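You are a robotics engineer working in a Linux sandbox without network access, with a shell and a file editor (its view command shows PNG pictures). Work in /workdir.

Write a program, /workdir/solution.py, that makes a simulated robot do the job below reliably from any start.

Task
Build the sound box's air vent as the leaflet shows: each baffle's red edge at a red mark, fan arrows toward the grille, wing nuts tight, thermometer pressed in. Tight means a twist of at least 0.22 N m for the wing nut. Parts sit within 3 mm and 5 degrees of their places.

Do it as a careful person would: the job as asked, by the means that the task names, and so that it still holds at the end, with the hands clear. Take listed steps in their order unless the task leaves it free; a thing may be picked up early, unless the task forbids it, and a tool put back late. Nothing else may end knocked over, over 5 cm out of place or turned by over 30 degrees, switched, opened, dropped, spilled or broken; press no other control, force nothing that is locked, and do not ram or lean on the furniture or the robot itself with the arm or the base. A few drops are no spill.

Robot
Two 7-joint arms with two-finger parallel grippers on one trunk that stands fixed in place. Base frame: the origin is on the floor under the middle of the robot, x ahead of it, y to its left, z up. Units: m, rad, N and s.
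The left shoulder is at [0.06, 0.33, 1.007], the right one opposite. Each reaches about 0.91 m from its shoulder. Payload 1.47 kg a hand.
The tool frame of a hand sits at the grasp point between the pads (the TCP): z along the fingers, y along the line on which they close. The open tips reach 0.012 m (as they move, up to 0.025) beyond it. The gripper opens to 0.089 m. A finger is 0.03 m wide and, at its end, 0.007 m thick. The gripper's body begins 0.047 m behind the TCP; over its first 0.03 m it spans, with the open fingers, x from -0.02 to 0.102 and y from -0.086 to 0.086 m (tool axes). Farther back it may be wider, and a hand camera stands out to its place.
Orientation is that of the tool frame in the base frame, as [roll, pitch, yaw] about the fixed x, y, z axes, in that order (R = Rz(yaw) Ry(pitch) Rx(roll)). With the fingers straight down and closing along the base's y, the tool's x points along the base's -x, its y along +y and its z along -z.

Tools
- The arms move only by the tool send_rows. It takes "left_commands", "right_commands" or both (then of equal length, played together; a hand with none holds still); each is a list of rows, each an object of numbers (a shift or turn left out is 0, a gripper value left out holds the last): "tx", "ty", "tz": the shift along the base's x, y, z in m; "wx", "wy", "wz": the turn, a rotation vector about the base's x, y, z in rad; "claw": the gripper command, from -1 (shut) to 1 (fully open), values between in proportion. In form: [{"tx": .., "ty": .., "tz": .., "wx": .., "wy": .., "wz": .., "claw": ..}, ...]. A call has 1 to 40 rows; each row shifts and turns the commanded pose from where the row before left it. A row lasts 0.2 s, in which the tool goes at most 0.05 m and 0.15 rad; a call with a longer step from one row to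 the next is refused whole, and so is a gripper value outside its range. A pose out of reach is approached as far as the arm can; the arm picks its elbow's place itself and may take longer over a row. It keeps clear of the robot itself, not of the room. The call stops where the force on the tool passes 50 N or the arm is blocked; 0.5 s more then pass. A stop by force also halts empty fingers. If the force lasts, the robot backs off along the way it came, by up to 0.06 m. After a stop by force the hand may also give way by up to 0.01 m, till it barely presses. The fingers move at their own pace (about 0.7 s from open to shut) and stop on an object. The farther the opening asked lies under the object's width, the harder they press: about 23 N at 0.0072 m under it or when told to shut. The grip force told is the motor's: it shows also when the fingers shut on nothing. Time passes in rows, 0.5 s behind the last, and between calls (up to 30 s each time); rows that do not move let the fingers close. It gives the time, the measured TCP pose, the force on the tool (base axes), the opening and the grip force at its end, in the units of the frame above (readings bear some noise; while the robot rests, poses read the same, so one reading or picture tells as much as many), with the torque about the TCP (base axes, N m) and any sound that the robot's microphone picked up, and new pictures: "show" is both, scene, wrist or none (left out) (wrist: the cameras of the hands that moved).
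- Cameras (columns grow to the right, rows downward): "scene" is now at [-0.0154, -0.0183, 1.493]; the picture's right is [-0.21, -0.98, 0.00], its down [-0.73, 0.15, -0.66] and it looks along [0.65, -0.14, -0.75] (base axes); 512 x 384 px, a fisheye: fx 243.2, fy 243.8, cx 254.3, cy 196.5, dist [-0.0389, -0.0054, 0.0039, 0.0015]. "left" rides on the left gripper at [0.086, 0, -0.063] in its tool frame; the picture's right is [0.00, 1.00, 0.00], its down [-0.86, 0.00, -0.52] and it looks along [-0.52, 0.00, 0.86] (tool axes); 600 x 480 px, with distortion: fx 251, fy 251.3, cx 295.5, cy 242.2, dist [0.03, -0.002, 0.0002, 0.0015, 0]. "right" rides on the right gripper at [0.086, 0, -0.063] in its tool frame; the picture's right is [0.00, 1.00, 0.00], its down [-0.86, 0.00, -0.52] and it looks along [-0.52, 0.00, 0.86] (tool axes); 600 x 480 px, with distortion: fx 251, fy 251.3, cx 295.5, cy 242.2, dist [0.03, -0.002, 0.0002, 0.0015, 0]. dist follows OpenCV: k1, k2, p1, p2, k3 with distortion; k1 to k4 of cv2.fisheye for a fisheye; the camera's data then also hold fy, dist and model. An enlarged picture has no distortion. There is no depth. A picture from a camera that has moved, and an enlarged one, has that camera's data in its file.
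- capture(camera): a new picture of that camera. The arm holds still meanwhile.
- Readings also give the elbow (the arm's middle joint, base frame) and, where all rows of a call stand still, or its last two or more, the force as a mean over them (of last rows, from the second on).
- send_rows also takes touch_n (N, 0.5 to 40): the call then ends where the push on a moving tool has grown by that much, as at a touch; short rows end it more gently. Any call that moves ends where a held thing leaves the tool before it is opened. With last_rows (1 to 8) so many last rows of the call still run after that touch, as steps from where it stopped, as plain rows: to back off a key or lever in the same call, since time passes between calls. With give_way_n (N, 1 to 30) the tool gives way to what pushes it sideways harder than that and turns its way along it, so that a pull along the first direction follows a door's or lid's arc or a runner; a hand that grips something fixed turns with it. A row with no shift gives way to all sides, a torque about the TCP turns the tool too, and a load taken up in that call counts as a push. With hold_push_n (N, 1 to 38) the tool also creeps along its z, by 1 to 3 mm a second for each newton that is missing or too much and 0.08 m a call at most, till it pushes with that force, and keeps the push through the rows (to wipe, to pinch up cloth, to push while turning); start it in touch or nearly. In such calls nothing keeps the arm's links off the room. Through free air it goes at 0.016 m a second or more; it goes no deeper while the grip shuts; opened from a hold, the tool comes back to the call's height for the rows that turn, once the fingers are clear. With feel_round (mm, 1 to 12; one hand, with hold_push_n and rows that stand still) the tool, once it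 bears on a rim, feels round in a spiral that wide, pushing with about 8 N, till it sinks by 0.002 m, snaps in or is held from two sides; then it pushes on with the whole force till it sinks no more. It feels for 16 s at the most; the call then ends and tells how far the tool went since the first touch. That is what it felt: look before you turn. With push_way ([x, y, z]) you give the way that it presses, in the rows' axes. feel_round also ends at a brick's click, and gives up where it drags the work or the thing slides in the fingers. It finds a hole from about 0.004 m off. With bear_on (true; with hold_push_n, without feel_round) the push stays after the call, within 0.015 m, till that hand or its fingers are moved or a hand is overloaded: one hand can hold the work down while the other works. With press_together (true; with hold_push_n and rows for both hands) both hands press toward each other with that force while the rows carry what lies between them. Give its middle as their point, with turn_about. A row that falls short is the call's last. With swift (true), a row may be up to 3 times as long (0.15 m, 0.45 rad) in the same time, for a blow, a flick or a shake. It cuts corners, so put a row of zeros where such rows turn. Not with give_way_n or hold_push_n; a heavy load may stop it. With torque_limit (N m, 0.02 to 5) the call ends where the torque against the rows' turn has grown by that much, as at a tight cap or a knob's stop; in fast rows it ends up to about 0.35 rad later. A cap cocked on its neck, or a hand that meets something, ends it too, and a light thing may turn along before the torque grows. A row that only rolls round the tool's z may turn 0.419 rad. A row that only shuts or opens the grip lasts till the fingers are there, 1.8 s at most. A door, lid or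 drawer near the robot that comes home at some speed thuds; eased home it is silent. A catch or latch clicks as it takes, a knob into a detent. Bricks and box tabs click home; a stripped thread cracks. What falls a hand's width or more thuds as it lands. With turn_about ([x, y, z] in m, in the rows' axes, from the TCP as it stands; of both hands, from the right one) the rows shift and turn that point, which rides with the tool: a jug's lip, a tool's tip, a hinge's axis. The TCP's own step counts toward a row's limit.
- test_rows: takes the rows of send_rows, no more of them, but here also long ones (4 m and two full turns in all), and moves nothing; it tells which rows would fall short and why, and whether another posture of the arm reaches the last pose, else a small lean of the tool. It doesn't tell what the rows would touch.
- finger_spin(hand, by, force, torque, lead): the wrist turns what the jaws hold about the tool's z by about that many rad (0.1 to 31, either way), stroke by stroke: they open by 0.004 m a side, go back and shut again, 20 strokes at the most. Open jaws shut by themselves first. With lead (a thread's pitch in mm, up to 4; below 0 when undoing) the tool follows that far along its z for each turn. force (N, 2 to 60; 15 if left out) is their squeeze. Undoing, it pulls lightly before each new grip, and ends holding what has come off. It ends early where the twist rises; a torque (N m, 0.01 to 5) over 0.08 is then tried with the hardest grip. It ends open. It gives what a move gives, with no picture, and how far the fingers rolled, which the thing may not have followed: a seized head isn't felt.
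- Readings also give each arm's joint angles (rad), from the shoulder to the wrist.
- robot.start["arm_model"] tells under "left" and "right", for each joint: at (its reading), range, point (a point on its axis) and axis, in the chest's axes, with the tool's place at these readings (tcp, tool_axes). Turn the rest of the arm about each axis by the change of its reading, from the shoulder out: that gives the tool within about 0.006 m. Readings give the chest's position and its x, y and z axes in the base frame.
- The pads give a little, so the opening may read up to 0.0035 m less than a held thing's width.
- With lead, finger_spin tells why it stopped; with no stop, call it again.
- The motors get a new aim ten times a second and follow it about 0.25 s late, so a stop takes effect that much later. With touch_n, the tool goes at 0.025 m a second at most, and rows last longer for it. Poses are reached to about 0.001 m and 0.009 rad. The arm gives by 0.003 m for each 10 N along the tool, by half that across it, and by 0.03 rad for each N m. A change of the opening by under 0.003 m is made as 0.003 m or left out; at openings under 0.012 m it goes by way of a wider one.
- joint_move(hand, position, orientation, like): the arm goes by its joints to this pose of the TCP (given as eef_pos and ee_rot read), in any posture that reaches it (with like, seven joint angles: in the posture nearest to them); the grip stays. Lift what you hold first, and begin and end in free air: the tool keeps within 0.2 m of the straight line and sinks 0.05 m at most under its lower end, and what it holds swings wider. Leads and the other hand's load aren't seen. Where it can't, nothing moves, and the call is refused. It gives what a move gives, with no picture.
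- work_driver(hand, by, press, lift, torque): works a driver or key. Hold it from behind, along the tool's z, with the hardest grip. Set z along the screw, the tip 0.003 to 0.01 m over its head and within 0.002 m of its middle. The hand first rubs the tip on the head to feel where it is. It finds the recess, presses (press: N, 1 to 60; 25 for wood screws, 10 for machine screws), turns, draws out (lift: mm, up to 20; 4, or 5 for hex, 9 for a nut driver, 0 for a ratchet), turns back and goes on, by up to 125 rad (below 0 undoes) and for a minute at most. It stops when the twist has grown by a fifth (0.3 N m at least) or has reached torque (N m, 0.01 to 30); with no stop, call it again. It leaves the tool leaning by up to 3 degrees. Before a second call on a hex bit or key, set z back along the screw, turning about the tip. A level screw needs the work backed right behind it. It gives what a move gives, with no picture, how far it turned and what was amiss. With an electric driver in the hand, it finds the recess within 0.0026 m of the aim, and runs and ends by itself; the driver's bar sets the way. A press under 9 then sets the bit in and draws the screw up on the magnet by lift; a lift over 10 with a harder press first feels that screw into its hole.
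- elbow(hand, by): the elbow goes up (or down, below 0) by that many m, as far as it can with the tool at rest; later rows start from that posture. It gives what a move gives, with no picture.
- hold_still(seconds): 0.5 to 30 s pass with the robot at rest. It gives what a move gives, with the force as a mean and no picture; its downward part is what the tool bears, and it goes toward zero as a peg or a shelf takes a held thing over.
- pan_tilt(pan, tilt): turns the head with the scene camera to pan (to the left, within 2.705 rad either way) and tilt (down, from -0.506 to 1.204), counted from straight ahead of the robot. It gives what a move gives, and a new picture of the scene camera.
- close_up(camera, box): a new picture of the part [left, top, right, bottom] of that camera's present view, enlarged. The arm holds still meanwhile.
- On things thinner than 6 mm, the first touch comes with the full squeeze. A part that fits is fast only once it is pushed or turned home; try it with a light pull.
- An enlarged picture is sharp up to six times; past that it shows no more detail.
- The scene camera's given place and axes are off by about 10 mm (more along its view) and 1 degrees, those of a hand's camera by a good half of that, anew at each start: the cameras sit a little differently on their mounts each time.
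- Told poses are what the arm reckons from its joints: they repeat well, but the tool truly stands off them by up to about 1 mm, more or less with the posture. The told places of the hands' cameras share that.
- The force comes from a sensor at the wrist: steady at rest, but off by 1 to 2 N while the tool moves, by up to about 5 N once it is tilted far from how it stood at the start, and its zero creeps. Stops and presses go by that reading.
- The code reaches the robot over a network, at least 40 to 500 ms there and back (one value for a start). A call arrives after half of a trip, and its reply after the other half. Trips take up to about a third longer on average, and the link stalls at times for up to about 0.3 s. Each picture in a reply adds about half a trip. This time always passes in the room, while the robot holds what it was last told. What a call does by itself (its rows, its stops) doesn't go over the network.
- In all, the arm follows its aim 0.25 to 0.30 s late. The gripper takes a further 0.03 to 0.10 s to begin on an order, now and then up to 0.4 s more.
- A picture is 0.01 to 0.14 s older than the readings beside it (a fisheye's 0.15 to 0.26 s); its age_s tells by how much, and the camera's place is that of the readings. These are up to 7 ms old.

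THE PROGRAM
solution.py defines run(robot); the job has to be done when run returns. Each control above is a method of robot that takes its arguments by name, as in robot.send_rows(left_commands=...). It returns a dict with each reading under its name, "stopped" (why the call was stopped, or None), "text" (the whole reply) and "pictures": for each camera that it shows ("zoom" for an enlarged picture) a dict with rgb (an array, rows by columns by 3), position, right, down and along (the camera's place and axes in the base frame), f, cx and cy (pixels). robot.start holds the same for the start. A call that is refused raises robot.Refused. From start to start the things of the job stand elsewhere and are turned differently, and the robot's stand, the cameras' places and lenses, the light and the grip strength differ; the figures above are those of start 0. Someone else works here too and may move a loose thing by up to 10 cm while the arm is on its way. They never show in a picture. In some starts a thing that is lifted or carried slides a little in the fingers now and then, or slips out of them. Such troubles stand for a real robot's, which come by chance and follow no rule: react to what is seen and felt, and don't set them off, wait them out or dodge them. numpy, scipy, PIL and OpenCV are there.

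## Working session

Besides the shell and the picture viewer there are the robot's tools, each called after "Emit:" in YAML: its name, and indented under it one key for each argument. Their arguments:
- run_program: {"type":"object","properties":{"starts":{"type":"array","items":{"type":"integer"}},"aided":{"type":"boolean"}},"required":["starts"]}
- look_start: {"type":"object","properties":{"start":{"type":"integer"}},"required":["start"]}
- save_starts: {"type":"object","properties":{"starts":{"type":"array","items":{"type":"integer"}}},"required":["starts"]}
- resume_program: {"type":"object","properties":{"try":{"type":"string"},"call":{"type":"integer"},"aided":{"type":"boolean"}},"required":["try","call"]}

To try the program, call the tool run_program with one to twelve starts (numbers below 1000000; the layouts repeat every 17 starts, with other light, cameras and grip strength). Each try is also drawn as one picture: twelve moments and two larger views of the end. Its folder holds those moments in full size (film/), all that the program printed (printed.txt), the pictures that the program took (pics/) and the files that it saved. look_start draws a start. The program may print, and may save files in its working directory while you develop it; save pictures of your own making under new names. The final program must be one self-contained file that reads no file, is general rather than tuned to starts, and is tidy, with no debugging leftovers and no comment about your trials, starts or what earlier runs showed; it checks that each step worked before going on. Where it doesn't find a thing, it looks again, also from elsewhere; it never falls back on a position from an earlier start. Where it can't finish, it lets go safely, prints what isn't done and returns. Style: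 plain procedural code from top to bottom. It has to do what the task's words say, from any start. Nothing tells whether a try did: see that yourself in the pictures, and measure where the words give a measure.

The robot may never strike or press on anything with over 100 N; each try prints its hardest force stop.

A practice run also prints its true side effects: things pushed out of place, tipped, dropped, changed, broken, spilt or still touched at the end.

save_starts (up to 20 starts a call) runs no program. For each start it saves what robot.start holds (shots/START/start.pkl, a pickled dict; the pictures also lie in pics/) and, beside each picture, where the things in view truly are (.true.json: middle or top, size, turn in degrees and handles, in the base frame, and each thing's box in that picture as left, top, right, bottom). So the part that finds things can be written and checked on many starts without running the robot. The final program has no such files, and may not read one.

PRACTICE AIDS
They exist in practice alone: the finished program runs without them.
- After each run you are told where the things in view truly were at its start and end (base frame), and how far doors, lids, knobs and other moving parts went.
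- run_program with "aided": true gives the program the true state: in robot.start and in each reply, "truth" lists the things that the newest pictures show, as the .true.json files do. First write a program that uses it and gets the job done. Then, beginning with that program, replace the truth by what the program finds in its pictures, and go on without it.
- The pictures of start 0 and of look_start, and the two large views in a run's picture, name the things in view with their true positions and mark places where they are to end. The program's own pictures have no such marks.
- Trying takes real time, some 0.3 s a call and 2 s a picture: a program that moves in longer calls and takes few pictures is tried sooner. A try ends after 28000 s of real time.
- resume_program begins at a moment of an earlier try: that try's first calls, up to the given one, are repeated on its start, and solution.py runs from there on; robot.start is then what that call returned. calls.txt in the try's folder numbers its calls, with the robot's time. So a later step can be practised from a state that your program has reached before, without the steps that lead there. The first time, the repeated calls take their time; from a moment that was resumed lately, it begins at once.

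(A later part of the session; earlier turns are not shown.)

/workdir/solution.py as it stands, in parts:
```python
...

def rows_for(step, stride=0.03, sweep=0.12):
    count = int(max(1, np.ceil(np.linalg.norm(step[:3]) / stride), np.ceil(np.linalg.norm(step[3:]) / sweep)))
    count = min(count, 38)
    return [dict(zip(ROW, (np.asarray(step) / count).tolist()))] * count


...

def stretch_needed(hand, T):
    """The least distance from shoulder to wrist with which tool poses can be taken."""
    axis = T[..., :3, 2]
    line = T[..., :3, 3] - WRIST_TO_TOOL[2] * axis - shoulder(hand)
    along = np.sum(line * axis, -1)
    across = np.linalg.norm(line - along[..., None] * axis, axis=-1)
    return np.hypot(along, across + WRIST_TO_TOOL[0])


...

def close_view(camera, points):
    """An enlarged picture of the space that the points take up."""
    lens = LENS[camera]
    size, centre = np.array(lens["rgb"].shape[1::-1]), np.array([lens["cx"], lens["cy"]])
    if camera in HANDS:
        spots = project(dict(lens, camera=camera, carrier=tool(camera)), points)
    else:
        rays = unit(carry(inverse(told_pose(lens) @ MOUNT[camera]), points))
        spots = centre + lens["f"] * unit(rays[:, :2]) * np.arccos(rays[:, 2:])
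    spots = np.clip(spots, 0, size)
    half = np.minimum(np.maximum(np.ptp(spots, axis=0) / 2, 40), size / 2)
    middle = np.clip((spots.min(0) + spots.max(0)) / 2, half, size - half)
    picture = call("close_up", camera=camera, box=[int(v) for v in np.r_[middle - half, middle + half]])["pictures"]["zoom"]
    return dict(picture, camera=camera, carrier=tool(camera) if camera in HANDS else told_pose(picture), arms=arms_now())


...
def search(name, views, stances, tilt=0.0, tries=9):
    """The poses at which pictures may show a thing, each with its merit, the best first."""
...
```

View /workdir/pics/m2.png

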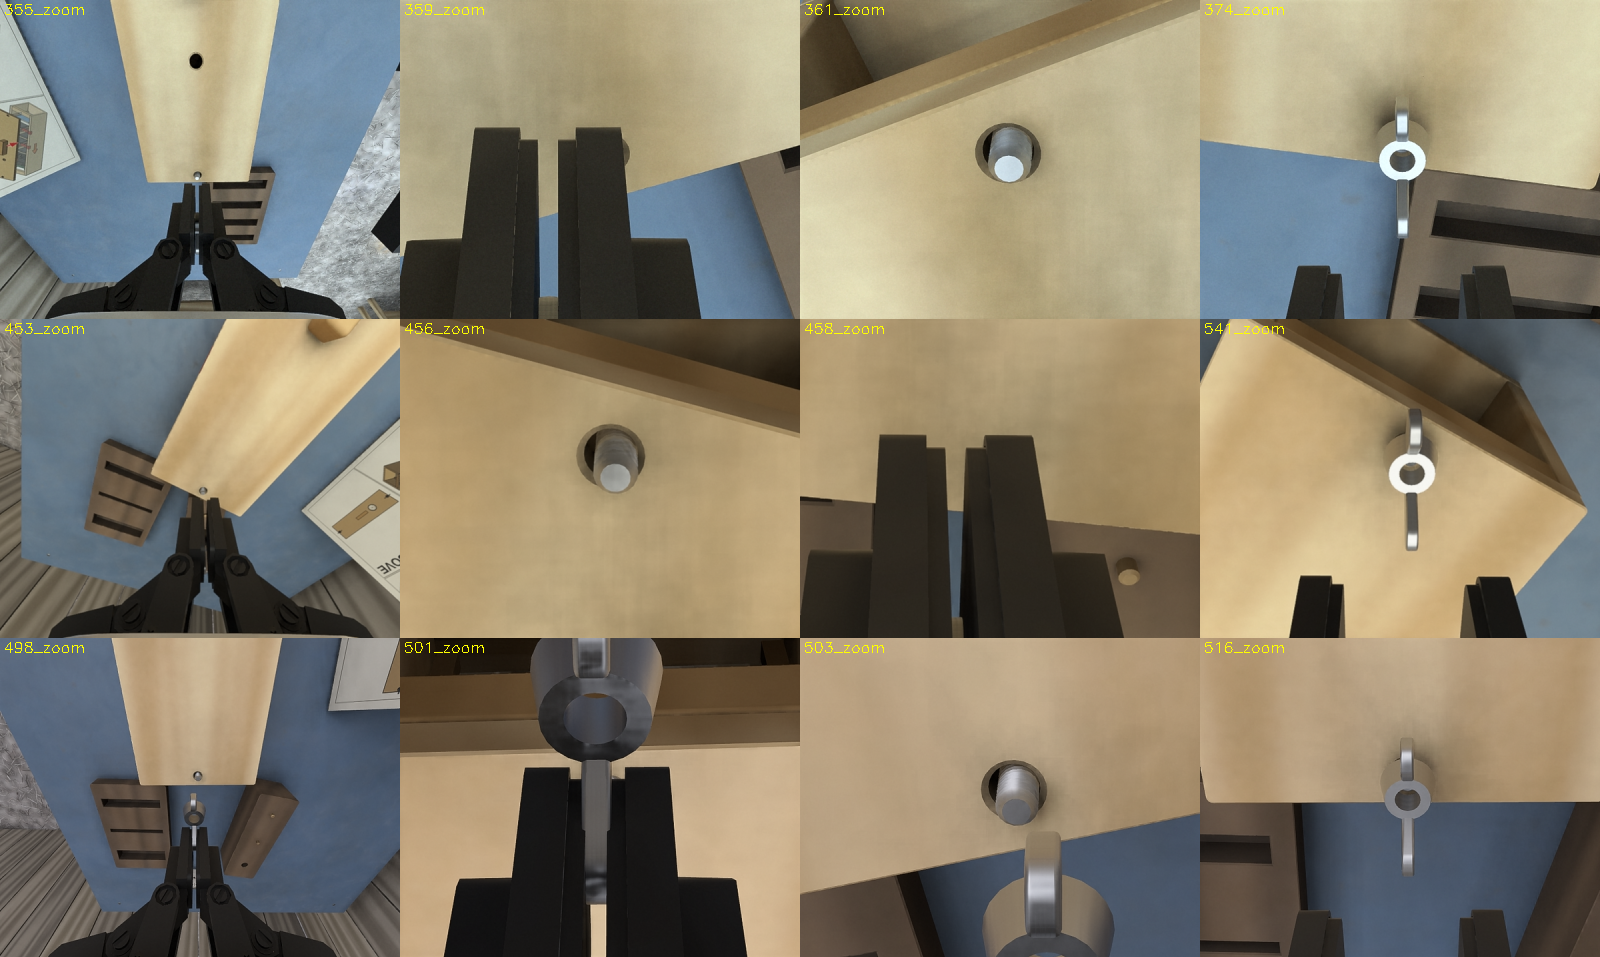

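```bash
cd /workdir && cat > tools/threads.py <<'EOF'
import sys,glob,re
# number of send_rows between the second stud picture and the next joint_move
for d in sorted(sum([glob.glob('runs/%s_start*'%r) for r in sys.argv[1:]],[])):
    s=''.join({'send_rows':'s','close_up':'c','joint_move':'j','hold_still':'h'}.get(l.split()[-1],'o') for l in open(d+'/calls.txt') if l.strip())
    print(d[5:],[round((len(m.group(1))-2)/3,1) for m in re.finditer(r'cs{2,3}cs{1,2}c(s+)j',s)], open(d+'/printed.txt').read().count('Trouble:'))
EOF
python3 tools/threads.py 044 045 046 047; grep -n "^STRETCH\|^APPROACH\|^LIFT\|^RETREAT" solution.py; python3 - <<'EOF'
import re
s=open('/workdir/solution.py').read()
for n in ['glide','send','rows_for','fit','follow','match','close_view','around','hidden_by_hand','stretch_needed','play']:
    m=re.search(r'^def %s\(.*?(?=^\S)'%n,s[s.find('def %s('%n)-1:].replace('def %s('%n,'def %s('%n,1),re.S|re.M) if 'def %s('%n in s else None
    if m:
        i=s.find('\ndef %s('%n); j=s.find('\n\n\n',i+1); print(s[i:j])
EOF
grep -n "^def " solution.py | sed -n 1,100p | cut -d: -f2 | tr '\n' ' '; ls dev; cat tools/mk.sh
```

```text
044_start12 [] 2
044_start2 [] 2
044_start4 [] 4
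044_start7 [] 2
045_start1 [] 1
045_start12 [] 2
045_start4 [] 1
045_start9 [] 1
046_start120 [1.7, 1.7] 0
046_start121 [4.0, 1.7] 3
046_start122 [1.7, 1.7] 0
046_start123 [1.7, 1.7] 0
046_start124 [1.7, 3.7] 2
046_start125 [1.7, 1.7] 0
046_start126 [1.7, 2.7] 0
046_start127 [1.7, 1.7] 2
046_start128 [1.7, 2.7] 0
046_start129 [1.7, 1.7] 0
047_start130 [1.7, 1.7] 0
047_start131 [1.7, 24.0] 1
047_start132 [1.7, 1.7] 0
047_start133 [1.7, 1.7] 0
047_start134 [1.7, 1.7] 0
047_start135 [1.7, 1.7] 0
047_start136 [1.7, 1.7] 0
181:STRETCH = 0.646
1363:APPROACH = 0.06
1364:RETREAT = 0.04
1365:LIFT = 0.03

def glide(hand, goal, stride=0.03, **options):
    """Goes straight to a pose. Tells whether nothing stopped the hand."""
    return send(hand, rows_for(between(AIM[hand], goal), stride) + [STILL], **options)

def send(hand, rows, **options):
    """Plays rows and keeps track of the commanded pose. Tells whether nothing stopped the hand."""
    stopped = call("send_rows", **{hand + "_commands": rows}, **options)["stopped"]
    for row in rows:
        AIM[hand] = nudge(AIM[hand], [row.get(key, 0.0) for key in ROW])
    if stopped or "hold_push_n" in options or "give_way_n" in options:
        AIM[hand] = tool(hand)
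    if hand in HELD and "left the tool" in str(stopped):
        raise Trouble("the %s slipped out of the fingers" % kind(HELD[hand][0]))
    return not stopped

def rows_for(step, stride=0.03, sweep=0.12):
    count = int(max(1, np.ceil(np.linalg.norm(step[:3]) / stride), np.ceil(np.linalg.norm(step[3:]) / sweep)))
    count = min(count, 38)
    return [dict(zip(ROW, (np.asarray(step) / count).tolist()))] * count

def fit(name, T, views, steps):
    """The pose near T at which a thing's edges fit the pictures, and the share of them that do."""
    mix, share = snap(name, T, views, steps), 0.0
    for slack in (3.0, 2.0, 1.5, 1.2):
        pose = nudge(T, mix @ steps)
        normal, pull, hits = np.eye(len(steps)), -mix, []
        for view in views:
            points, normals, found, worth, sigma = matches(name, pose, view, slack)
            here = across(view, pose, points, normals)
            rate = (across(view, nudge(T, mix @ steps + 0.01 * steps), points, normals) - here) / (0.01 * sigma)
            miss = (found - here) / sigma
            weight = 0.3 * worth / (1 + (miss / slack) ** 2) ** 2
            normal, pull = normal + (rate * weight) @ rate.T, pull + rate @ (weight * miss)
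            hits += list((worth > 0.25) & (np.abs(miss) < 2.0))
        mix = mix + np.linalg.solve(normal, pull)
        share = np.sum(hits) / max(len(hits), 20 * len(views))
    return nudge(T, mix @ steps), share

def follow(name, view, mm=5.0):
    """Looks for a thing near its known pose. Gives the merit with which it is there, or 0."""
    steps = play((mm, mm, 0.5), (0.4, 0.4, min(0.4 / shape(name)["radius"], 7)))
    T, merit = match(name, PLACE[name], [view], steps, 7)
    if name == "thermometer" and 0.2 < T[2, 2] < 0.4:    # it may have stayed up on its rim
        on_rim, more = match(name, tilted(PLACE[name], 91.5), [view], steps, 7)
        if more > 1.15 * merit:
            T, merit = on_rim, more
    if merit < (0.62 if name in ("duct", "lid") else 0.4):
        return 0.0
    note(name, right_way_round(name, T, [view]))
    return merit

def match(name, T, views, steps, starts=0):
    """The pose near T that suits the pictures best in edges and colours, and its merit from 0 to 1."""
    best, least = (T, 0.0), 0.6 * (list(COLOURS).index("steel") in shape(name)["patches"][:, 7])
    mixes = np.r_[np.zeros((1, len(steps))), np.random.default_rng(0).normal(size=(starts, len(steps)))]
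    for pose, sizes in zip(nudge(T, mixes @ steps), itertools.cycle([(0.7, 0.5, 0.3, 0.15), (0.3, 0.2)])):
        for size in sizes:
            pose, share = fit(name, pose, views, size * steps)
        merit = share * max([least] + [colour_share(name, pose, view) for view in views])
        if merit > best[1] + 0.02:
            best = pose, merit
        if merit > 0.85:
            break
    return best

def close_view(camera, points):
    """An enlarged picture of the space that the points take up."""
    lens = LENS[camera]
    size, centre = np.array(lens["rgb"].shape[1::-1]), np.array([lens["cx"], lens["cy"]])
    if camera in HANDS:
        spots = project(dict(lens, camera=camera, carrier=tool(camera)), points)
    else:
        rays = unit(carry(inverse(told_pose(lens) @ MOUNT[camera]), points))
        spots = centre + lens["f"] * unit(rays[:, :2]) * np.arccos(rays[:, 2:])
    spots = np.clip(spots, 0, size)
    half = np.minimum(np.maximum(np.ptp(spots, axis=0) / 2, 40), size / 2)
    middle = np.clip((spots.min(0) + spots.max(0)) / 2, half, size - half)
    picture = call("close_up", camera=camera, box=[int(v) for v in np.r_[middle - half, middle + half]])["pictures"]["zoom"]
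    return dict(picture, camera=camera, carrier=tool(camera) if camera in HANDS else told_pose(picture), arms=arms_now())

def around(name, margin, T=None):
    """The corners of a thing's bounding box, grown by a margin."""
    hull = shape(name)["hull"]
    corners = np.array(list(itertools.product(*zip(hull.min(0) - margin, hull.max(0) + margin))))
    return carry(PLACE[name] if T is None else T, corners)

def stretch_needed(hand, T):
    """The least distance from shoulder to wrist with which tool poses can be taken."""
    axis = T[..., :3, 2]
    line = T[..., :3, 3] - WRIST_TO_TOOL[2] * axis - shoulder(hand)
    along = np.sum(line * axis, -1)
    across = np.linalg.norm(line - along[..., None] * axis, axis=-1)
    return np.hypot(along, across + WRIST_TO_TOOL[0])

def play(mm, degrees, frame=np.eye(4)):
    """The likely steps by which a pose may be off: shifts along and turns about a frame's axes."""
    sizes = np.r_[np.broadcast_to(mm, 3) * MM, np.radians(np.broadcast_to(degrees, 3))]
    return (sizes[:, None] * np.kron(np.eye(2), frame[:3, :3].T))[sizes > 0]
def unit(v) def shift(x=0.0, y=0.0, z=0.0) def turn(axis, degrees) def inverse(T) def carry(T, points) def combine(*stacks) def nudge(T, step) def between(A, B) def apart(A, B, lever=0.05) def tilted(T, degrees) def heading(v) def call(control, **arguments) def tool(hand) def joints(hand) def opening(hand) def force(hand) def rest() def send(hand, rows, **options) def rows_for(step, stride=0.03, sweep=0.12) def glide(hand, goal, stride=0.03, **options) def jaws(hand, width) def shoulder(hand) def joint_signs(hand) def forward(hand, q) def stretch_needed(hand, T) def postures(hand, T) def strain(q) def posture_for(hand, poses, near=None) def fingertip(width) def hand_balls(width) def clearance(centres, radii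, skip=()) def gap_to(name, T, centres, radii) def hand_and_load(hand) def arm_balls(hand, q) def arms_gap(hand, q, other_q) def freedom(hand, way) def joint_move(hand, end) def swing(hand, end) def drawn_back(hand, q, height) def draw_clear(hand) def ways_between(hand, start, end) def travel(hand, end) def pointing_down(yaw) def park(hand) def kind(name) def shape(name) def box_outline(low, high) def spread(low, high, pitch) def add_line(parts, a, b, normal, other=None, pitch=4.0, trim=0.5) def add_ring(parts, x, z, radius, facing, rim, count=16) def add_patch(parts, low, high, normal, colour, pitch=8.0) def add_box(parts, low, high, colour=None, trim=3.0, pitch=4.0, solid=True) def add_plate(parts, thick, half, colour, corner=3.0) def add_frame(parts, x, half, window, colour, filling) def add_rod(parts, low, high, radius, colour) def draw(what, parts) def told_pose(picture) def eye(view) def project(view, points) def arms_now() def close_view(camera, points) def head_view() def around(name, margin, T=None) def square(point, half) def middle_of(name) def aim_camera(hand, target, distance, side=0.0, lean=0.0, toward=0.0) def behind(boxes, T, points, origin, margin) def finger_boxes(width) def behind_arms(view, points, margin) def in_sight(name, T, view, points) def outline(name, T, view) def across(view, T, points, normals) def tolerance(view, T, points) def edge_strength(view, T, points, normals, reach) def peaks_of(strength) def matches(name, T, view, slack) def play(mm, degrees, frame=np.eye(4)) def snap(name, T, views, steps) def fit(name, T, views, steps) def anchor(view, name) def mount_misses(x, hand, mount, duct, views, found) def fit_mount(hand, views, poses) def colour_maps(view) def colour_map(view, colour) def pixel_of(view, points) def on_level(view, spots,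 z) def find_table(view) def inside_table(points) def hull_mask(view, points, margin) def unclaimed_colours(name, view) def colour_score(patches, poses, view, maps) def colour_share(name, T, view) def match(name, T, views, steps, starts=0) def joint_score(patches, poses, views, maps) def colour_fit(patches, T, views, maps, steps) def guesses(patches, view, maps, stances) def best_by_place(poses, scores, size, each) def search(name, views, stances, tilt=0.0, tries=9) def stances_of(name) def fallen_stances(name) p1_arm.py
p2_shapes.py
p3_see.py
p4_edges.py
p5_colours.py
p6_find.py
p7_grasp.py
p8_handle.py
p9_job.py
x1.py
x2.py
x3.py
x4.py
x5.py
x_back.py
x_base.py
x_drop.py
x_log.py
x_nut.py
x_resume.py
#!/bin/bash
cd /workdir; cat dev/p*.py "$@" > solution.py; python3 -m pyflakes solution.py 2>/dev/null | grep -v "redefinition\|imported but" ; python3 -m py_compile solution.py
```

```bash
cd /workdir && diff <(cat dev/p*.py) sol_046.py && echo dev-equals-final; cat dev/x_log.py | head -80; python3 - <<'EOF'
s=open('/workdir/solution.py').read()
for n in ['call','in_sight','behind_arms','finger_boxes','outline','matches','snap','behind','joint_signs']:
    i=s.find('\ndef %s('%n); j=s.find('\n\n\n',i+1); print(s[i:j])
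i=s.find('"stud"'); print(s[i-100:i+500])
EOF
python3 -c "
import json,glob
f=sorted(glob.glob('shots/*/pics/*scene.true.json'))[0]; print(open(f).read()[:700])"
```

```text
dev-equals-final


import warnings;warnings.filterwarnings('ignore','Gimbal')
import resource,pickle,os,sys,time as _time,copy as _copy,traceback
sys.path.insert(0,'/workdir/tools')
import lay as _lay
_LOGF=[];_TRUE={}
def log(*a):
    if not _LOGF: _LOGF.append(open('log.txt','a'))
    print('[%s %.0f]'%(NOW.get('_n'),NOW.get('time',0)),*a,file=_LOGF[0],flush=True)
def fmt(T): return '(%.1f %.1f %.1f | %.1f %.1f %.1f)'%(*(T[:3,3]*1e3),*Rotation.from_matrix(T[:3,:3]).as_euler('xyz',degrees=True))
def fst(e): return '(%.1f %.1f %.1f | %.1f %.1f %.1f)'%(*(e[:3]*1e3),*np.degrees(e[3:]))
_NAMES={'duct':'plywood duct','lid':'duct lid','baffle':'baffle board','filter':'dust filter','grille':'green grille','fan':'fan','wing nut':'wing nut','thermometer':'dial thermometer','nut holder':'wing nut holder'}
_MID={'duct':.06,'lid':.0165,'wing nut':.0095,'thermometer':-.033,'nut holder':.03}
def terr(name,T):
    c=carry(T,np.array([[0,0,_MID.get(kind(name),0)]]))[0]
    L=[t for t in NOW.get('truth') or [] if t['name']==_NAMES.get(kind(name))]
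    if not L: return ''
    t=min(L,key=lambda t:np.linalg.norm(c-t['centre']))
    return 'ERR(%.1f %.1f %.1f yaw %.0f tilt %.0f/%s)'%(*((c-t['centre'])*1e3),(heading(T[:,0])-t['yaw']+90)%180-90,np.degrees(np.arccos(np.clip(T[2,2],-1,1))),t['tilt'])
_STATE=('AIM','LENS','MOUNT','PLACE','BUILT','HELD','DOUBT','HOME','TABLE_COLOUR','TABLE_RIM')
def _state(skip=()): return dict({k:_copy.deepcopy(globals()[k]) for k in _STATE if k not in skip},now={k:v for k,v in NOW.items() if k not in('robot','pictures')},closed='lid' in BUILT and 'lid' not in PLACE)
def _keep(v):
    os.makedirs('views',exist_ok=True);v['n']=NOW['_n'];v['k']=NOW['_k']
    pickle.dump(dict(_state(('LENS',)),view=dict({k:x for k,x in v.items() if k!='rgb'},png=cv2.imencode('.png',v['rgb'])[1] if v['rgb'].shape[1]>1000 else None)),open('views/%03d.pkl'%NOW['_n'],'wb'));return v
_call=call
def call(control,**a):
    NOW['_n']=NOW.get('_n',0)+1
    NOW['_k']=NOW.get('_k',0)+(control=='close_up')
    try: r=_call(control,**a)
    except Exception as e: log('REFUSED',control,e);raise
    h=a.get('hand') or ('left' if 'left_commands' in a else 'right' if 'right_commands' in a else None) or NOW.get('_h','right');NOW['_h']=h
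    if control!='close_up':
        log('  .',control[:5],h[0],{k:v for k,v in a.items() if k not in('left_commands','right_commands','hand','position','orientation','like','seconds')} or '',fmt(tool(h)),'F',force(h).tolist(),'M',NOW[h+'_wrist_torque'],'w %.1f'%(opening(h)*1e3),'g',NOW[h+'_grasp_force'],'STOP '+str(r['stopped']).replace('; the commanded pose is now the measured one','') if r['stopped'] else '',r.get('heard') or '')
    return r
def _wrap(name,after):
    f=globals()[name]
    def g(*a,**k):
        t=_time.time();pre=_copy.copy(PLACE);r=f(*a,**k);after(r,pre,_time.time()-t,*a,**k);return r
    globals()[name]=g
def _who(): return [f.name for f in traceback.extract_stack() if f.name not in('g','<lambda>','_who','_fit')][-1]
def _fit(r,pre,t,name,T,views,steps):
    w=_who()
    if w not in('search','match'): log('fit',w,name,[(v['camera'][0],v.get('n')) for v in views],'share %.2f'%r[1],'d',fst(between(T,r[0])),terr(name,r[0]))
_wrap('fit',_fit);_wrap('match',lambda r,pre,t,name,T,views,*a:_fit(r,pre,t,name,T,views,0))
_wrap('close_view',lambda r,*a:_keep(r));_wrap('head_view',lambda r,*a:_keep(r))
_wrap('follow',lambda r,pre,t,name,view,*a:r or log('FOLLOW',name,False))
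_wrap('search',lambda r,pre,t,name,views,*a,**k:log('SEARCH',name,[v.get('n') for v in views],['%.2f'%m for _,m in r[:3]],fmt(r[0][0]),terr(name,r[0][0]),'%.1fs'%t))
_wrap('choose_route',lambda p,pre,t,*a:p and log('PLAN','HANDOVER'*bool(p.get('taker'))+'LIFTOUT'*bool(p.get('anyhow')),p['name'],p['hand'],'to',p['base'],'cost %.1f'%p['cost'],'grasp',fmt(p['grasp']),'%.1fs'%t))
_wrap('fit_mount',lambda r,pre,t,hand,views,p:log('MOUNT',hand,r,fst(between(inverse(views[0]['carrier'])@told_pose(views[0]),MOUNT[hand])),fmt(PLACE['duct']),terr('duct',PLACE['duct'])))
_wrap('lower',lambda r,pre,t,plan:log('LOWER',plan['name'],'%.1f'%(r*1e3)))
def _tinit(self,*a): Exception.__init__(self,*a);log('TROUBLE',*a);pickle.dump(dict(_state(('LENS',)),loc={k:v for k,v in sys._getframe(1).f_locals.items() if k not in('view','views')}),open('trouble_%d.pkl'%NOW.get('_n',0),'wb'))
Trouble.__init__=_tinit
def _step(k,f):
    def g(*a):
        log('STEP',k,f.__name__,a,'real %.0f cpu %.0f MB %d'%(_time.time()-_T0,_time.process_time(),resource.getrusage(0).ru_maxrss/1024));pickle.dump(_state(),open('step%d_%d.pkl'%(k,NOW.get('_n',0)),'wb'));return f(*a)
    return g
_T0=_time.time()
STEPS=[(t,_step(k,f),a) for k,(t,f,a) in enumerate(STEPS)]
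_wrap('slide',lambda r,pre,t,name,g:log('SLIDE',name,r,fst(between(pre[name],PLACE[name]))))
_wrap('drag_out',lambda r,pre,t,name:log('DRAG',name,fst(between(pre[name],PLACE[name]))))

def call(control, **arguments):
    reply = getattr(NOW["robot"], control)(**arguments)
    NOW.update(reply)
    for hand, (name, grip) in HELD.items():
        PLACE[name] = tool(hand) @ grip
    return reply

def in_sight(name, T, view, points):
    """Which of a thing's points lie in the picture with nothing known in front of them."""
    origin, points = eye(view)[:3, 3], carry(T, points)
    spots = project(view, points)
    seen = np.all((spots > 4) & (spots < np.array(view["rgb"].shape[1::-1]) - 5), 1)
    for other, place in dict(PLACE, **{name: T}).items():
        seen[seen] = ~behind(shape(other)["screens"], place, points[seen], origin, -0.3 * MM)
    seen[seen] = ~behind_arms(view, points[seen], 0.6 * MM)
    return seen

def behind_arms(view, points, margin):
    origin, hidden = eye(view)[:3, 3], np.zeros(len(points), bool)
    for hand, (pose, width, q) in view["arms"].items():
        hidden |= behind(finger_boxes(width), pose, points, origin, margin)
        if hand != view["camera"]:
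            _, centres, radii = forward(hand, q)
            palm, sizes = hand_balls(width)
            centres = np.r_[centres[0], carry(pose, palm[sizes > 0.018])] - origin
            along = np.clip(unit(points - origin) @ centres.T, 0, np.linalg.norm(points - origin, axis=1)[:, None])
            squared = np.sum(centres ** 2, 1) + along ** 2 - 2 * along * (unit(points - origin) @ centres.T)
            hidden |= np.any(squared < (np.r_[radii, sizes[sizes > 0.018]] + margin) ** 2, 1)
    return hidden

def finger_boxes(width):
    half, tip = width / 2 / MM, fingertip(width) / MM
    boxes = np.array([[[-15, half, tip - 38], [15, half + 7, tip]], [[-9, half, tip - 38], [9, half + 13, tip - 9]],
                      [[-17, half + 1, -60], [17, half + 28, tip - 34]], [[-30, 0, -110], [30, half + 45, -42]]])
    return np.sort(np.r_[boxes, boxes * [1, -1, 1]], axis=1) * MM

def outline(name, T, view):
    """The points of a thing's edges that a picture should show, and the edges' normals in the picture."""
    origin = carry(inverse(T), eye(view)[None, :3, 3])[0]
    edges = shape(name)["edges"]
    a, b = (np.sum((origin - edges[:, :3]) * edges[:, k:k + 3], 1) for k in (6, 9))
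    sharp = np.linalg.norm(edges[:, 6:9], axis=1) > 0.9
    lines = [edges[(a * b < 0) | (sharp & (a > 0)), :6]]
    for (low, high, radius), side in itertools.product(shape(name)["rods"], (1, -1)):
        if np.hypot(*origin[:2]) > 1.2 * radius:
            angle = np.arctan2(origin[1], origin[0]) + side * np.arccos(radius / np.hypot(*origin[:2]))
            lines.append([[radius * np.cos(angle), radius * np.sin(angle), z, 0, 0, 1] for z in spread(low, high, min(2.5 * MM, (high - low) / 6))])
    lines = np.concatenate(lines)
    lines = lines[in_sight(name, T, view, lines[:, :3])]
    run = unit(project(view, carry(T, lines[:, :3] + 0.1 * MM * lines[:, 3:])) - project(view, carry(T, lines[:, :3])))
    return lines[:, :3], run[:, ::-1] * [1, -1]

def matches(name, T, view, slack):
    """Edge points, their normals, where the nearest clear edges lie, their worth and their tolerance."""
    points, normals = outline(name, T, view)
    if not len(points):
        return points, normals, np.zeros(0), np.zeros(0), np.zeros(0)
    sigma = tolerance(view, T, points)
    worth, offset = peaks_of(edge_strength(view, T, points, normals, int(2.5 * slack * sigma.max()) + 2))
    best = np.arange(len(points)), np.argmax(worth * np.exp(-0.5 * (offset / (slack * sigma[:, None])) ** 2), 1)
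    return points, normals, across(view, T, points, normals) + offset[best], worth[best], sigma

def snap(name, T, views, steps):
    """The mix of steps with which most of a thing's edges fall on edges of the pictures."""
    lines = []
    for view in views:
        points, normals = outline(name, T, view)
        if len(points):
            rate = (across(view, nudge(T, 0.01 * steps), points, normals) - across(view, T, points, normals)) / 0.01
            scale = np.linalg.norm(rate, axis=0).mean()
            worth, _ = peaks_of(edge_strength(view, T, points, normals, int(min(4 * scale + 6, 200))))
            lines.append((rate, scale, tolerance(view, T, points).mean(), worth))
    chance = np.random.default_rng(0)
    best = np.zeros((1, len(steps)))
    for scatter in (1.3, 0.5, 0.25, 0.12, 0.06, 0.03):
        mixes = np.r_[best, best[np.arange(1500) % len(best)] + scatter * chance.normal(size=(1500, len(steps)))]
        score = -0.5 * np.sum(mixes ** 2, 1)
        for rate, scale, sigma, worth in lines:
            width = max(sigma, 0.15 * scatter * scale)
            wide = np.max([np.roll(worth, k, 1) * np.exp(-0.5 * (k / width) ** 2)
                           for k in range(-int(2 * width + 1), int(2 * width + 2))], 0)
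            wide[:, [0, -1]] = 0
            index = np.clip(mixes @ rate + worth.shape[1] / 2, 0, worth.shape[1] - 1).astype(int)
            score += wide[np.arange(len(wide)), index].sum(1)
        best = mixes[np.argsort(-score)[:int(4 + 30 * scatter)]]
    return best[0]

def behind(boxes, T, points, origin, margin):
    """Which points are hidden from an origin by boxes that stand at T."""
    points, origin = ((points - T[:3, 3]) @ T[:3, :3]).T[:, None], (origin - T[:3, 3]) @ T[:3, :3]
    low, high = ((ends.T[..., None] - points) / (origin[:, None, None] - points + 1e-9)
                 for ends in (boxes[:, 0] - margin, boxes[:, 1] + margin))
    enter, leave = np.minimum(low, high).max(0), np.maximum(low, high).min(0)
    return ((enter < leave) & (leave > 0) & (enter < 1)).any(0)

def joint_signs(hand):
    return np.where(np.arange(7) % 2 == 0, -SIDE[hand], 1.0)
        add_patch(parts, [-197, 57 * s, 0], [197, 57 * s, top], s * Y, "wood", 18)
    elif what == "stud":
        add_rod(parts, -5.5, -1, 3.0, "steel")
        add_ring(parts, 0, 0, 2.0, 1, False, 24)
    elif what == "baffle":
        parts["solids"] += [[[-3, -47, -47], [3, 47, 47]], [[-9, -39.5, -43], [9, 5.5, 43]]]
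        add_plate(parts, 6, 47, "wood")
        parts["patches"] = [np.r_[p[:7], list(COLOURS).index("red")] if abs(p[2]) > 46.9 and 8.5 < p[1] < 43.8 else p
                            for p in parts["patches"]]
        parts["screens"].append([[-9, -39.5, -43], [9, 5.5, 43]
{"time_s": 0.0, "things": [{"name": "plywood duct", "centre": [0.694, -0.141, 0.79], "size": [0.394, 0.114, 0.12], "yaw": -92.0, "tilt": 0, "foot_top_z": [0.73, 0.85], "box": [197, 155, 296, 198]}, {"name": "green grille", "centre": [0.572, -0.469, 0.781], "size": [0.006, 0.094, 0.094], "yaw": -91.0, "tilt": 0, "foot_top_z": [0.734, 0.828], "box": [321, 168, 336, 196]}, {"name": "fan", "centre": [0.553, -0.639, 0.776], "size": [0.025, 0.092, 0.092], "yaw": 155.0, "tilt": 0, "foot_top_z": [0.73, 0.822], "box": [350, 170, 375, 192]}, {"name": "baffle board", "centre": [0.607, 0.282, 0.781], "size": [0.018, 0.094, 0.094], "yaw": -119.0, "tilt": 0, "foot_top_z": [0.734, 0.828], "box": [137, 190,
```

```bash
cd /workdir && tools/mk.sh dev/x_log.py
```

```text
(no output)
```

Emit:
run_program:
  starts: [131]
  aided: true

```text
start 131: the program ran to its end; ended at 980 s after 539 calls; force stops 0; side effects: none; picture: runs/048_start131/film.png
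truly, at the start (base frame, m): plywood duct middle [0.63, -0.056, 0.79], turned -92.0 degrees; green grille middle [0.546, -0.385, 0.781], turned -88.0 degrees; fan middle [0.43, -0.358, 0.776], turned -161.0 degrees; baffle board middle [0.571, 0.369, 0.781], turned -92.0 degrees; baffle board middle [0.569, 0.319, 0.781], turned -92.0 degrees; baffle board middle [0.567, 0.269, 0.781], turned -92.0 degrees; baffle board middle [0.565, 0.219, 0.781], turned -92.0 degrees; dust filter middle [0.544, -0.325, 0.781], turned -88.0 degrees; duct lid middle [0.484, -0.027, 0.746], turned -88.0 degrees; wing nut middle [0.667, -0.311, 0.799], turned 21.0 degrees; wing nut middle [0.687, -0.363, 0.799], turned 21.0 degrees; dial thermometer middle [0.73, -0.474, 0.742], turned 108.0 degrees; baffle holder middle [0.568, 0.294, 0.741], turned -92.0 degrees
truly, at the end (base frame, m): plywood duct middle [0.63, -0.057, 0.79], turned -93.0 degrees; green grille middle [0.636, 0.093, 0.786], turned -92.0 degrees; fan middle [0.636, 0.052, 0.785], turned -92.0 degrees; baffle board middle [0.626, -0.145, 0.786], turned 88.0 degrees; baffle board middle [0.633, -0.001, 0.786], turned -92.0 degrees; baffle board middle [0.63, -0.048, 0.786], turned 88.0 degrees; baffle board middle [0.628, -0.097, 0.786], turned -93.0 degrees; dust filter middle [0.625, -0.192, 0.786], turned -92.0 degrees; duct lid middle [0.629, -0.056, 0.851], turned -93.0 degrees; wing nut middle [0.638, 0.13, 0.853], turned 60.0 degrees; wing nut middle [0.622, -0.243, 0.853], turned 114.0 degrees; dial thermometer middle [0.632, 0.024, 0.823], turned 103.0 degrees
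The air vent is built.
```

```bash
cd /workdir && cp sol_046.py solution.py; L=runs/048_start131/log.txt; grep -n "MOUNT" $L; awk '/STEP 8/,/STEP 10/' $L | grep -v "^\[[0-9 ]*\]   \." | cut -c1-220; echo; awk '/STEP 9/,/STEP 10/' $L | head -70 | cut -c1-230
```

```text
35:[27 54] MOUNT left True (-1.4 1.8 -4.2 | -0.1 -0.2 0.6) (628.6 -55.0 730.0 | 0.0 0.0 87.3) ERR(-1.4 1.0 0.0 yaw -1 tilt 0/0)
55:[42 83] MOUNT right True (-9.0 -5.5 -1.9 | 0.2 -0.1 -0.5) (629.5 -55.3 730.0 | 0.0 0.0 88.1) ERR(-0.5 0.7 0.0 yaw 0 tilt 0/0)
[268 516] STEP 8 screw_on_nut () real 637 cpu 169 MB 276
[268 516] PLAN  wing nut 2 right to None cost 0.8 grasp (24.5 -0.0 31.2 | 180.0 0.0 180.0) 3.0s
[275 528] fit follow wing nut 2 [('r', 275)] share 0.88 d (-0.0 -0.1 -0.0 | -0.1 -0.0 0.1) ERR(-0.5 -0.0 -0.4 yaw 1 tilt 0/0)
[286 551] LOWER wing nut 2 -1.0
[288 554] PLAN  wing nut 2 left to duct cost 0.4 grasp (-24.5 -0.0 28.2 | 180.0 0.0 180.0) 0.2s
[298 571] fit follow wing nut 2 [('l', 298)] share 0.88 d (0.3 0.2 0.0 | 0.0 0.1 -0.6) ERR(-0.7 1.1 0.5 yaw -1 tilt 0/0)
[307 584] fit follow duct [('l', 307)] share 1.00 d (-1.9 -0.0 0.1 | -0.0 0.1 -0.1) ERR(-3.0 0.9 0.6 yaw -1 tilt 0/0)
[313 592] fit sight_stud stud [('l', 310), ('l', 312)] share 0.90 d (0.2 -0.8 0.2 | 0.0 0.0 0.0) 
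[325 607] fit follow wing nut 2 [('l', 325)] share 0.83 d (0.3 -1.2 -0.0 | -0.0 0.1 -0.1) ERR(-0.3 0.5 0.3 yaw -1 tilt 0/0)
[384 710] fit follow wing nut 2 [('l', 384)] share 0.83 d (0.4 -0.9 -0.0 | 0.1 0.1 0.2) ERR(-0.3 -0.1 0.7 yaw -1 tilt 0/0)
[384 710] STEP 9 screw_on_nut () real 901 cpu 177 MB 276
[384 710] PLAN  wing nut 1 right to duct cost 0.4 grasp (24.5 0.0 28.2 | 180.0 0.0 0.0) 0.1s
[392 724] fit follow wing nut 1 [('r', 392)] share 0.88 d (0.4 -0.2 -0.0 | 0.1 -0.0 -0.3) ERR(0.1 0.7 -0.2 yaw 0 tilt 0/0)
[400 741] fit follow duct [('r', 400)] share 0.92 d (0.6 -0.4 -0.0 | 0.1 -0.0 0.8) ERR(-2.5 0.4 0.6 yaw -0 tilt 0/0)
[406 749] fit sight_stud stud [('r', 403), ('r', 405)] share 1.00 d (1.5 -0.3 0.2 | 0.0 0.0 0.0) 
[418 764] fit follow wing nut 1 [('r', 418)] share 0.85 d (0.4 -0.2 -0.0 | 0.0 0.0 1.0) ERR(-0.5 0.2 0.6 yaw 1 tilt 0/0)
[473 859] fit follow wing nut 1 [('r', 473)] share 0.85 d (0.7 -0.8 -0.5 | -0.5 -0.2 0.7) ERR(0.8 -0.2 0.7 yaw 0 tilt 1/0)
[473 859] STEP 10 press_in_thermometer () real 1196 cpu 180 MB 276

[384 710] STEP 9 screw_on_nut () real 901 cpu 177 MB 276
[384 710] PLAN  wing nut 1 right to duct cost 0.4 grasp (24.5 0.0 28.2 | 180.0 0.0 0.0) 0.1s
[385 714]   . joint l  (530.4 469.3 1005.8 | 172.4 3.9 -2.0) F [0.4, -0.2, 0.9] M [0.03, 0.02, -0.01] w 12.9 g 0.0  
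[386 716]   . joint l  (300.3 599.1 1060.3 | -180.0 20.0 115.1) F [0.6, -0.3, 0.4] M [0.04, 0.07, -0.03] w 12.9 g 0.1  
[387 717]   . hold_ l  (300.8 599.1 1060.2 | -179.9 20.0 114.9) F [0.6, -0.2, 0.4] M [0.03, 0.06, -0.03] w 12.9 g 0.1  
[388 719]   . send_ l  (300.8 599.1 1060.2 | -179.9 20.0 114.9) F [0.4, -0.2, 0.4] M [0.04, 0.04, -0.02] w 88.7 g 0.1  
[389 720]   . send_ r  (299.8 -600.2 1060.5 | 179.9 20.1 -114.9) F [-0.9, 0.3, -1.0] M [0.02, -0.15, -0.04] w 19.7 g 0.1  
[390 723]   . joint r  (664.1 -371.2 877.9 | 180.0 -0.3 -158.4) F [-0.6, 0.3, -1.0] M [-0.04, -0.09, 0.02] w 19.7 g 0.1  
[391 724]   . hold_ r  (664.0 -371.4 877.9 | 179.9 -0.2 -158.3) F [-0.9, 0.6, -0.9] M [-0.07, -0.14, 0.02] w 19.7 g 0.1  
[392 724] fit follow wing nut 1 [('r', 392)] share 0.88 d (0.4 -0.2 -0.0 | 0.1 -0.0 -0.3) ERR(0.1 0.7 -0.2 yaw 0 tilt 0/0)
[393 726]   . send_ r {'touch_n': 6} (664.3 -371.4 862.7 | -180.0 -0.2 -158.8) F [-0.9, 0.5, -1.0] M [-0.05, -0.13, 0.01] w 19.7 g 0.1  
[394 729]   . send_ r {'touch_n': 4} (664.0 -371.5 818.3 | 179.9 -0.2 -158.8) F [-0.6, 0.0, -0.8] M [0.01, -0.11, 0.01] w 19.7 g 0.0  
[395 730]   . send_ r  (664.0 -371.5 818.3 | 179.9 -0.2 -158.8) F [-0.8, 0.2, -0.9] M [0.0, -0.12, 0.02] w 3.1 g 25.0  
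[396 732]   . send_ r {'touch_n': 12} (664.1 -371.2 848.8 | -180.0 -0.2 -158.8) F [-0.9, 0.2, -1.0] M [0.0, -0.14, 0.01] w 3.1 g 25.0  
[397 734]   . send_ r  (664.3 -371.2 868.8 | -180.0 -0.2 -158.8) F [-0.8, 0.4, -0.6] M [-0.04, -0.11, 0.01] w 3.1 g 25.3  
[398 740]   . joint r  (597.0 -228.4 935.1 | -179.9 -0.2 147.2) F [-0.6, 0.4, -1.3] M [-0.03, -0.1, 0.01] w 3.1 g 24.7  
[399 741]   . hold_ r  (597.0 -228.4 935.0 | -179.9 -0.2 147.2) F [-0.5, 0.4, -1.2] M [-0.03, -0.08, 0.01] w 3.1 g 25.3  
[400 741] fit follow duct [('r', 400)] share 0.92 d (0.6 -0.4 -0.0 | 0.1 -0.0 0.8) ERR(-2.5 0.4 0.6 yaw -0 tilt 0/0)
[401 743]   . send_ r  (599.3 -229.6 909.3 | -179.8 -0.3 147.9) F [-0.6, 0.7, -0.8] M [-0.09, -0.09, 0.02] w 3.1 g 25.1  
[402 745]   . send_ r  (600.1 -229.4 909.8 | -179.9 -0.1 -78.3) F [-1.1, 0.3, -0.8] M [-0.03, -0.17, 0.02] w 3.1 g 24.9  
[404 748]   . send_ r  (599.4 -229.8 910.0 | -179.9 -0.1 93.7) F [-0.7, -0.1, -0.9] M [0.04, -0.1, 0.02] w 3.1 g 25.2  
[406 749]   . send_ r  (599.9 -229.2 910.4 | -180.0 -0.1 146.8) F [-0.8, 0.5, -1.0] M [-0.07, -0.13, 0.02] w 3.1 g 25.2  
[406 749] fit sight_stud stud [('r', 403), ('r', 405)] share 1.00 d (1.5 -0.3 0.2 | 0.0 0.0 0.0) 
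[407 752]   . send_ r {'touch_n': 4} (601.7 -229.3 883.4 | -180.0 -0.1 146.7) F [-1.0, 0.5, -0.9] M [-0.05, -0.15, 0.02] w 3.1 g 25.3  
[408 754]   . send_ r {'touch_n': 3} (601.6 -229.5 877.9 | -180.0 -0.1 146.7) F [-0.6, 0.4, -0.5] M [-0.04, -0.08, 0.02] w 3.1 g 24.2 STOP stopped in row 7 (right hand): the force on the tool changed by as much as was asked; the c
[409 755]   . send_ r {'touch_n': 2} (601.6 -229.5 877.9 | -180.0 -0.1 146.7) F [-0.8, 0.5, -0.8] M [-0.05, -0.09, 0.02] w 3.1 g 25.2 STOP stopped in row 3 (right hand): the force on the tool changed by as much as was asked; the c
[410 756]   . send_ r  (601.6 -229.5 877.9 | -180.0 -0.2 146.7) F [-0.4, 0.8, -3.1] M [-0.06, -0.13, 0.03] w 3.1 g 24.7  
[411 758]   . send_ r  (601.8 -229.6 879.0 | -180.0 -0.1 146.7) F [-1.1, 0.8, -0.7] M [-0.1, -0.16, 0.02] w 12.9 g 0.0  
[412 759]   . send_ r  (601.8 -229.5 919.4 | -180.0 -0.2 146.7) F [-1.0, 0.5, -0.9] M [-0.05, -0.15, 0.01] w 12.9 g 0.1  
[413 760]   . joint l  (300.6 599.4 1059.9 | -179.9 20.0 114.9) F [0.3, 0.0, 0.7] M [0.01, 0.03, -0.02] w 88.7 g 0.1  
[414 761]   . hold_ l  (300.6 599.4 1059.9 | -179.9 20.0 114.9) F [0.3, 0.0, 0.6] M [0.02, 0.02, -0.02] w 88.7 g 0.2  
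[415 762]   . send_ r  (601.8 -229.5 919.2 | -180.0 -0.2 146.7) F [-1.0, 0.2, -0.9] M [-0.02, -0.15, 0.01] w 20.1 g 0.0  
[416 763]   . joint r  (621.0 -242.5 945.8 | -180.0 -0.2 146.7) F [-1.5, 0.8, -1.3] M [-0.11, -0.24, 0.01] w 20.1 g 0.0  
[417 764]   . hold_ r  (621.0 -242.4 946.2 | -180.0 -0.2 146.7) F [-1.1, 0.3, -0.8] M [-0.03, -0.17, 0.01] w 20.1 g 0.0  
[418 764] fit follow wing nut 1 [('r', 418)] share 0.85 d (0.4 -0.2 -0.0 | 0.0 0.0 1.0) ERR(-0.5 0.2 0.6 yaw 1 tilt 0/0)
[419 766]   . send_ r {'touch_n': 6} (621.4 -243.1 932.1 | 180.0 -0.2 147.5) F [-0.8, 0.2, -0.4] M [-0.01, -0.12, 0.02] w 20.1 g 0.0  
[420 769]   . send_ r {'touch_n': 4} (621.6 -242.8 887.2 | 180.0 -0.2 147.5) F [-0.8, 1.0, -0.7] M [-0.13, -0.12, 0.01] w 20.1 g 0.0  
[421 770]   . send_ r  (621.7 -242.7 887.1 | 180.0 -0.2 147.5) F [-0.4, 1.1, -0.6] M [-0.11, -0.1, 0.05] w 3.1 g 25.2  
[422 771]   . send_ r  (621.7 -242.7 887.1 | 180.0 -0.1 147.5) F [-1.5, 0.6, 1.6] M [-0.09, -0.1, 0.05] w 3.1 g 24.7  
[423 774]   . send_ r {'torque_limit': 0.12} (621.7 -243.3 886.6 | -179.8 -0.1 -81.0) F [-0.5, 1.0, 1.9] M [-0.1, -0.17, 0.06] w 3.1 g 25.8  
[424 775]   . send_ r  (621.8 -242.9 886.2 | 179.9 -0.2 -80.8) F [-0.7, 0.4, -0.8] M [-0.03, -0.1, 0.01] w 47.6 g 0.0  
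[425 777]   . send_ r  (621.8 -242.7 886.8 | -179.7 0.1 99.2) F [-1.0, 0.8, -0.8] M [-0.11, -0.16, 0.02] w 47.6 g 0.0  
[426 778]   . send_ r  (621.8 -242.7 886.8 | -179.7 0.1 99.1) F [-1.1, 0.7, -0.6] M [-0.09, -0.16, 0.0] w 3.1 g 25.0  
[427 781]   . send_ r {'torque_limit': 0.12} (621.7 -243.2 886.3 | -179.7 0.0 -82.9) F [-0.9, 0.4, -0.4] M [-0.07, -0.15, 0.04] w 3.1 g 25.2  
[428 782]   . send_ r  (621.6 -243.1 886.3 | -179.7 0.1 -82.8) F [-0.9, 0.5, -0.5] M [-0.05, -0.14, 0.02] w 48.3 g 0.0  
[429 785]   . send_ r  (621.3 -243.0 886.1 | 179.9 0.1 97.1) F [-1.2, 0.7, -0.7] M [-0.08, -0.18, 0.02] w 48.3 g 0.1  
[430 786]   . send_ r  (621.3 -243.0 886.1 | 179.9 0.1 97.1) F [-1.0, 0.7, -0.5] M [-0.07, -0.17, 0.04] w 3.1 g 25.4  
[431 788]   . send_ r {'torque_limit': 0.12} (621.3 -243.2 885.6 | -179.8 0.1 -82.9) F [-1.0, 0.7, -0.1] M [-0.03, -0.16, 0.02] w 3.1 g 25.4  
[432 790]   . send_ r  (621.1 -243.2 885.4 | -179.8 0.1 -82.9) F [-1.1, 0.5, -1.0] M [-0.05, -0.17, 0.01] w 47.9 g 0.0  
[433 792]   . send_ r  (621.4 -243.0 885.9 | 179.9 0.0 97.5) F [-1.3, 0.3, -0.8] M [-0.03, -0.19, 0.01] w 47.9 g 0.1  
[434 793]   . send_ r  (621.3 -243.1 885.8 | 179.9 0.0 97.3) F [-1.2, 0.4, -0.8] M [-0.05, -0.18, -0.01] w 3.1 g 25.5  
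[435 796]   . send_ r {'torque_limit': 0.12} (621.2 -242.7 885.3 | -179.8 0.0 -83.3) F [-1.3, 0.9, -0.5] M [-0.07, -0.21, 0.01] w 3.1 g 24.8  
[436 797]   . send_ r  (621.2 -243.0 885.3 | -179.8 0.0 -83.3) F [-1.3, 0.6, -0.6] M [-0.08, -0.21, 0.01] w 48.3 g 0.0  
[437 799]   . send_ r  (621.6 -242.9 885.8 | -179.8 0.0 96.8) F [-1.1, 0.4, -0.3] M [-0.05, -0.16, 0.01] w 48.3 g 0.0  
[438 800]   . send_ r  (621.6 -243.0 885.7 | -179.8 0.0 96.8) F [-1.1, 0.4, -0.4] M [-0.07, -0.13, 0.0] w 3.1 g 24.8  
[439 803]   . send_ r {'torque_limit': 0.12} (621.4 -242.9 885.2 | -179.8 0.0 -82.4) F [-0.9, 0.6, -0.3] M [-0.08, -0.16, 0.03] w 3.1 g 25.5  
[440 804]   . send_ r  (621.3 -242.8 885.2 | -179.8 0.0 -82.4) F [-0.9, 0.5, -0.5] M [-0.04, -0.14, 0.01] w 48.3 g 0.0  
[441 807]   . send_ r  (621.6 -242.8 884.8 | 180.0 0.1 97.7) F [-0.5, 0.7, -0.2] M [-0.09, -0.08, 0.01] w 48.3 g 0.1  
[442 808]   . send_ r  (621.4 -242.7 884.8 | 180.0 0.0 97.7) F [-0.9, 0.5, -0.4] M [-0.05, -0.11, 0.01] w 3.1 g 25.3  
[443 810]   . send_ r {'torque_limit': 0.12} (621.5 -243.2 884.3 | -180.0 0.0 -82.9) F [-1.8, -1.1, -0.5] M [-0.07, -0.13, 0.02] w 3.1 g 25.9  
[444 812]   . send_ r  (621.6 -242.8 883.9 | -179.9 0.0 -82.8) F [-0.6, 0.5, -0.4] M [-0.06, -0.09, 0.01] w 48.3 g 0.1  
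[445 814]   . send_ r  (621.3 -243.0 885.1 | 179.9 -0.1 97.4) F [-0.6, 0.4, -0.2] M [-0.03, -0.1, 0.02] w 48.3 g 0.0  
[446 816]   . send_ r  (621.2 -242.9 884.7 | -180.0 -0.1 97.3) F [-0.7, 0.5, -0.3] M [-0.06, -0.06, -0.01] w 3.1 g 25.8  
[447 818]   . send_ r {'torque_limit': 0.12} (621.3 -243.4 884.2 | -179.7 0.0 -82.9) F [-1.2, 0.7, -0.8] M [-0.02, -0.13, 0.02] w 3.1 g 25.2  
[448 819]   . send_ r  (621.5 -242.7 884.5 | -179.7 0.1 -82.9) F [-1.0, 0.6, -0.7] M [-0.07, -0.16, 0.02] w 48.3 g 0.0  
[449 822]   . send_ r  (621.3 -242.6 884.9 | 180.0 0.0 97.1) F [-1.3, 0.5, -0.2] M [-0.07, -0.2, 0.01] w 48.3 g 0.0  
[450 823]   . send_ r  (621.1 -242.7 884.2 | 180.0 0.0 97.1) F [-0.8, 0.3, 0.2] M [-0.02, -0.13, 0.04] w 3.1 g 25.5  
[451 825]   . send_ r {'torque_limit': 0.12} (621.3 -243.4 883.9 | -179.8 -0.1 -82.6) F [-1.7, -2.2, 0.0] M [0.0, -0.14, 0.03] w 3.1 g 25.5  
[452 826]   . send_ r  (621.4 -243.2 883.2 | -179.7 -0.1 -82.6) F [-1.0, 0.4, -0.3] M [-0.03, -0.14, 0.01] w 48.3 g 0.1  
[453 829]   . send_ r  (622.0 -242.9 884.0 | -179.9 0.0 97.5) F [-1.0, 0.7, -0.4] M [-0.08, -0.15, 0.01] w 48.3 g 0.0  
```

```bash
cd /workdir && cmp solution.py runs/047_start130/solution.py && cmp solution.py runs/046_start120/solution.py && echo "identical to the tested file"
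```

```text
identical to the tested file
```

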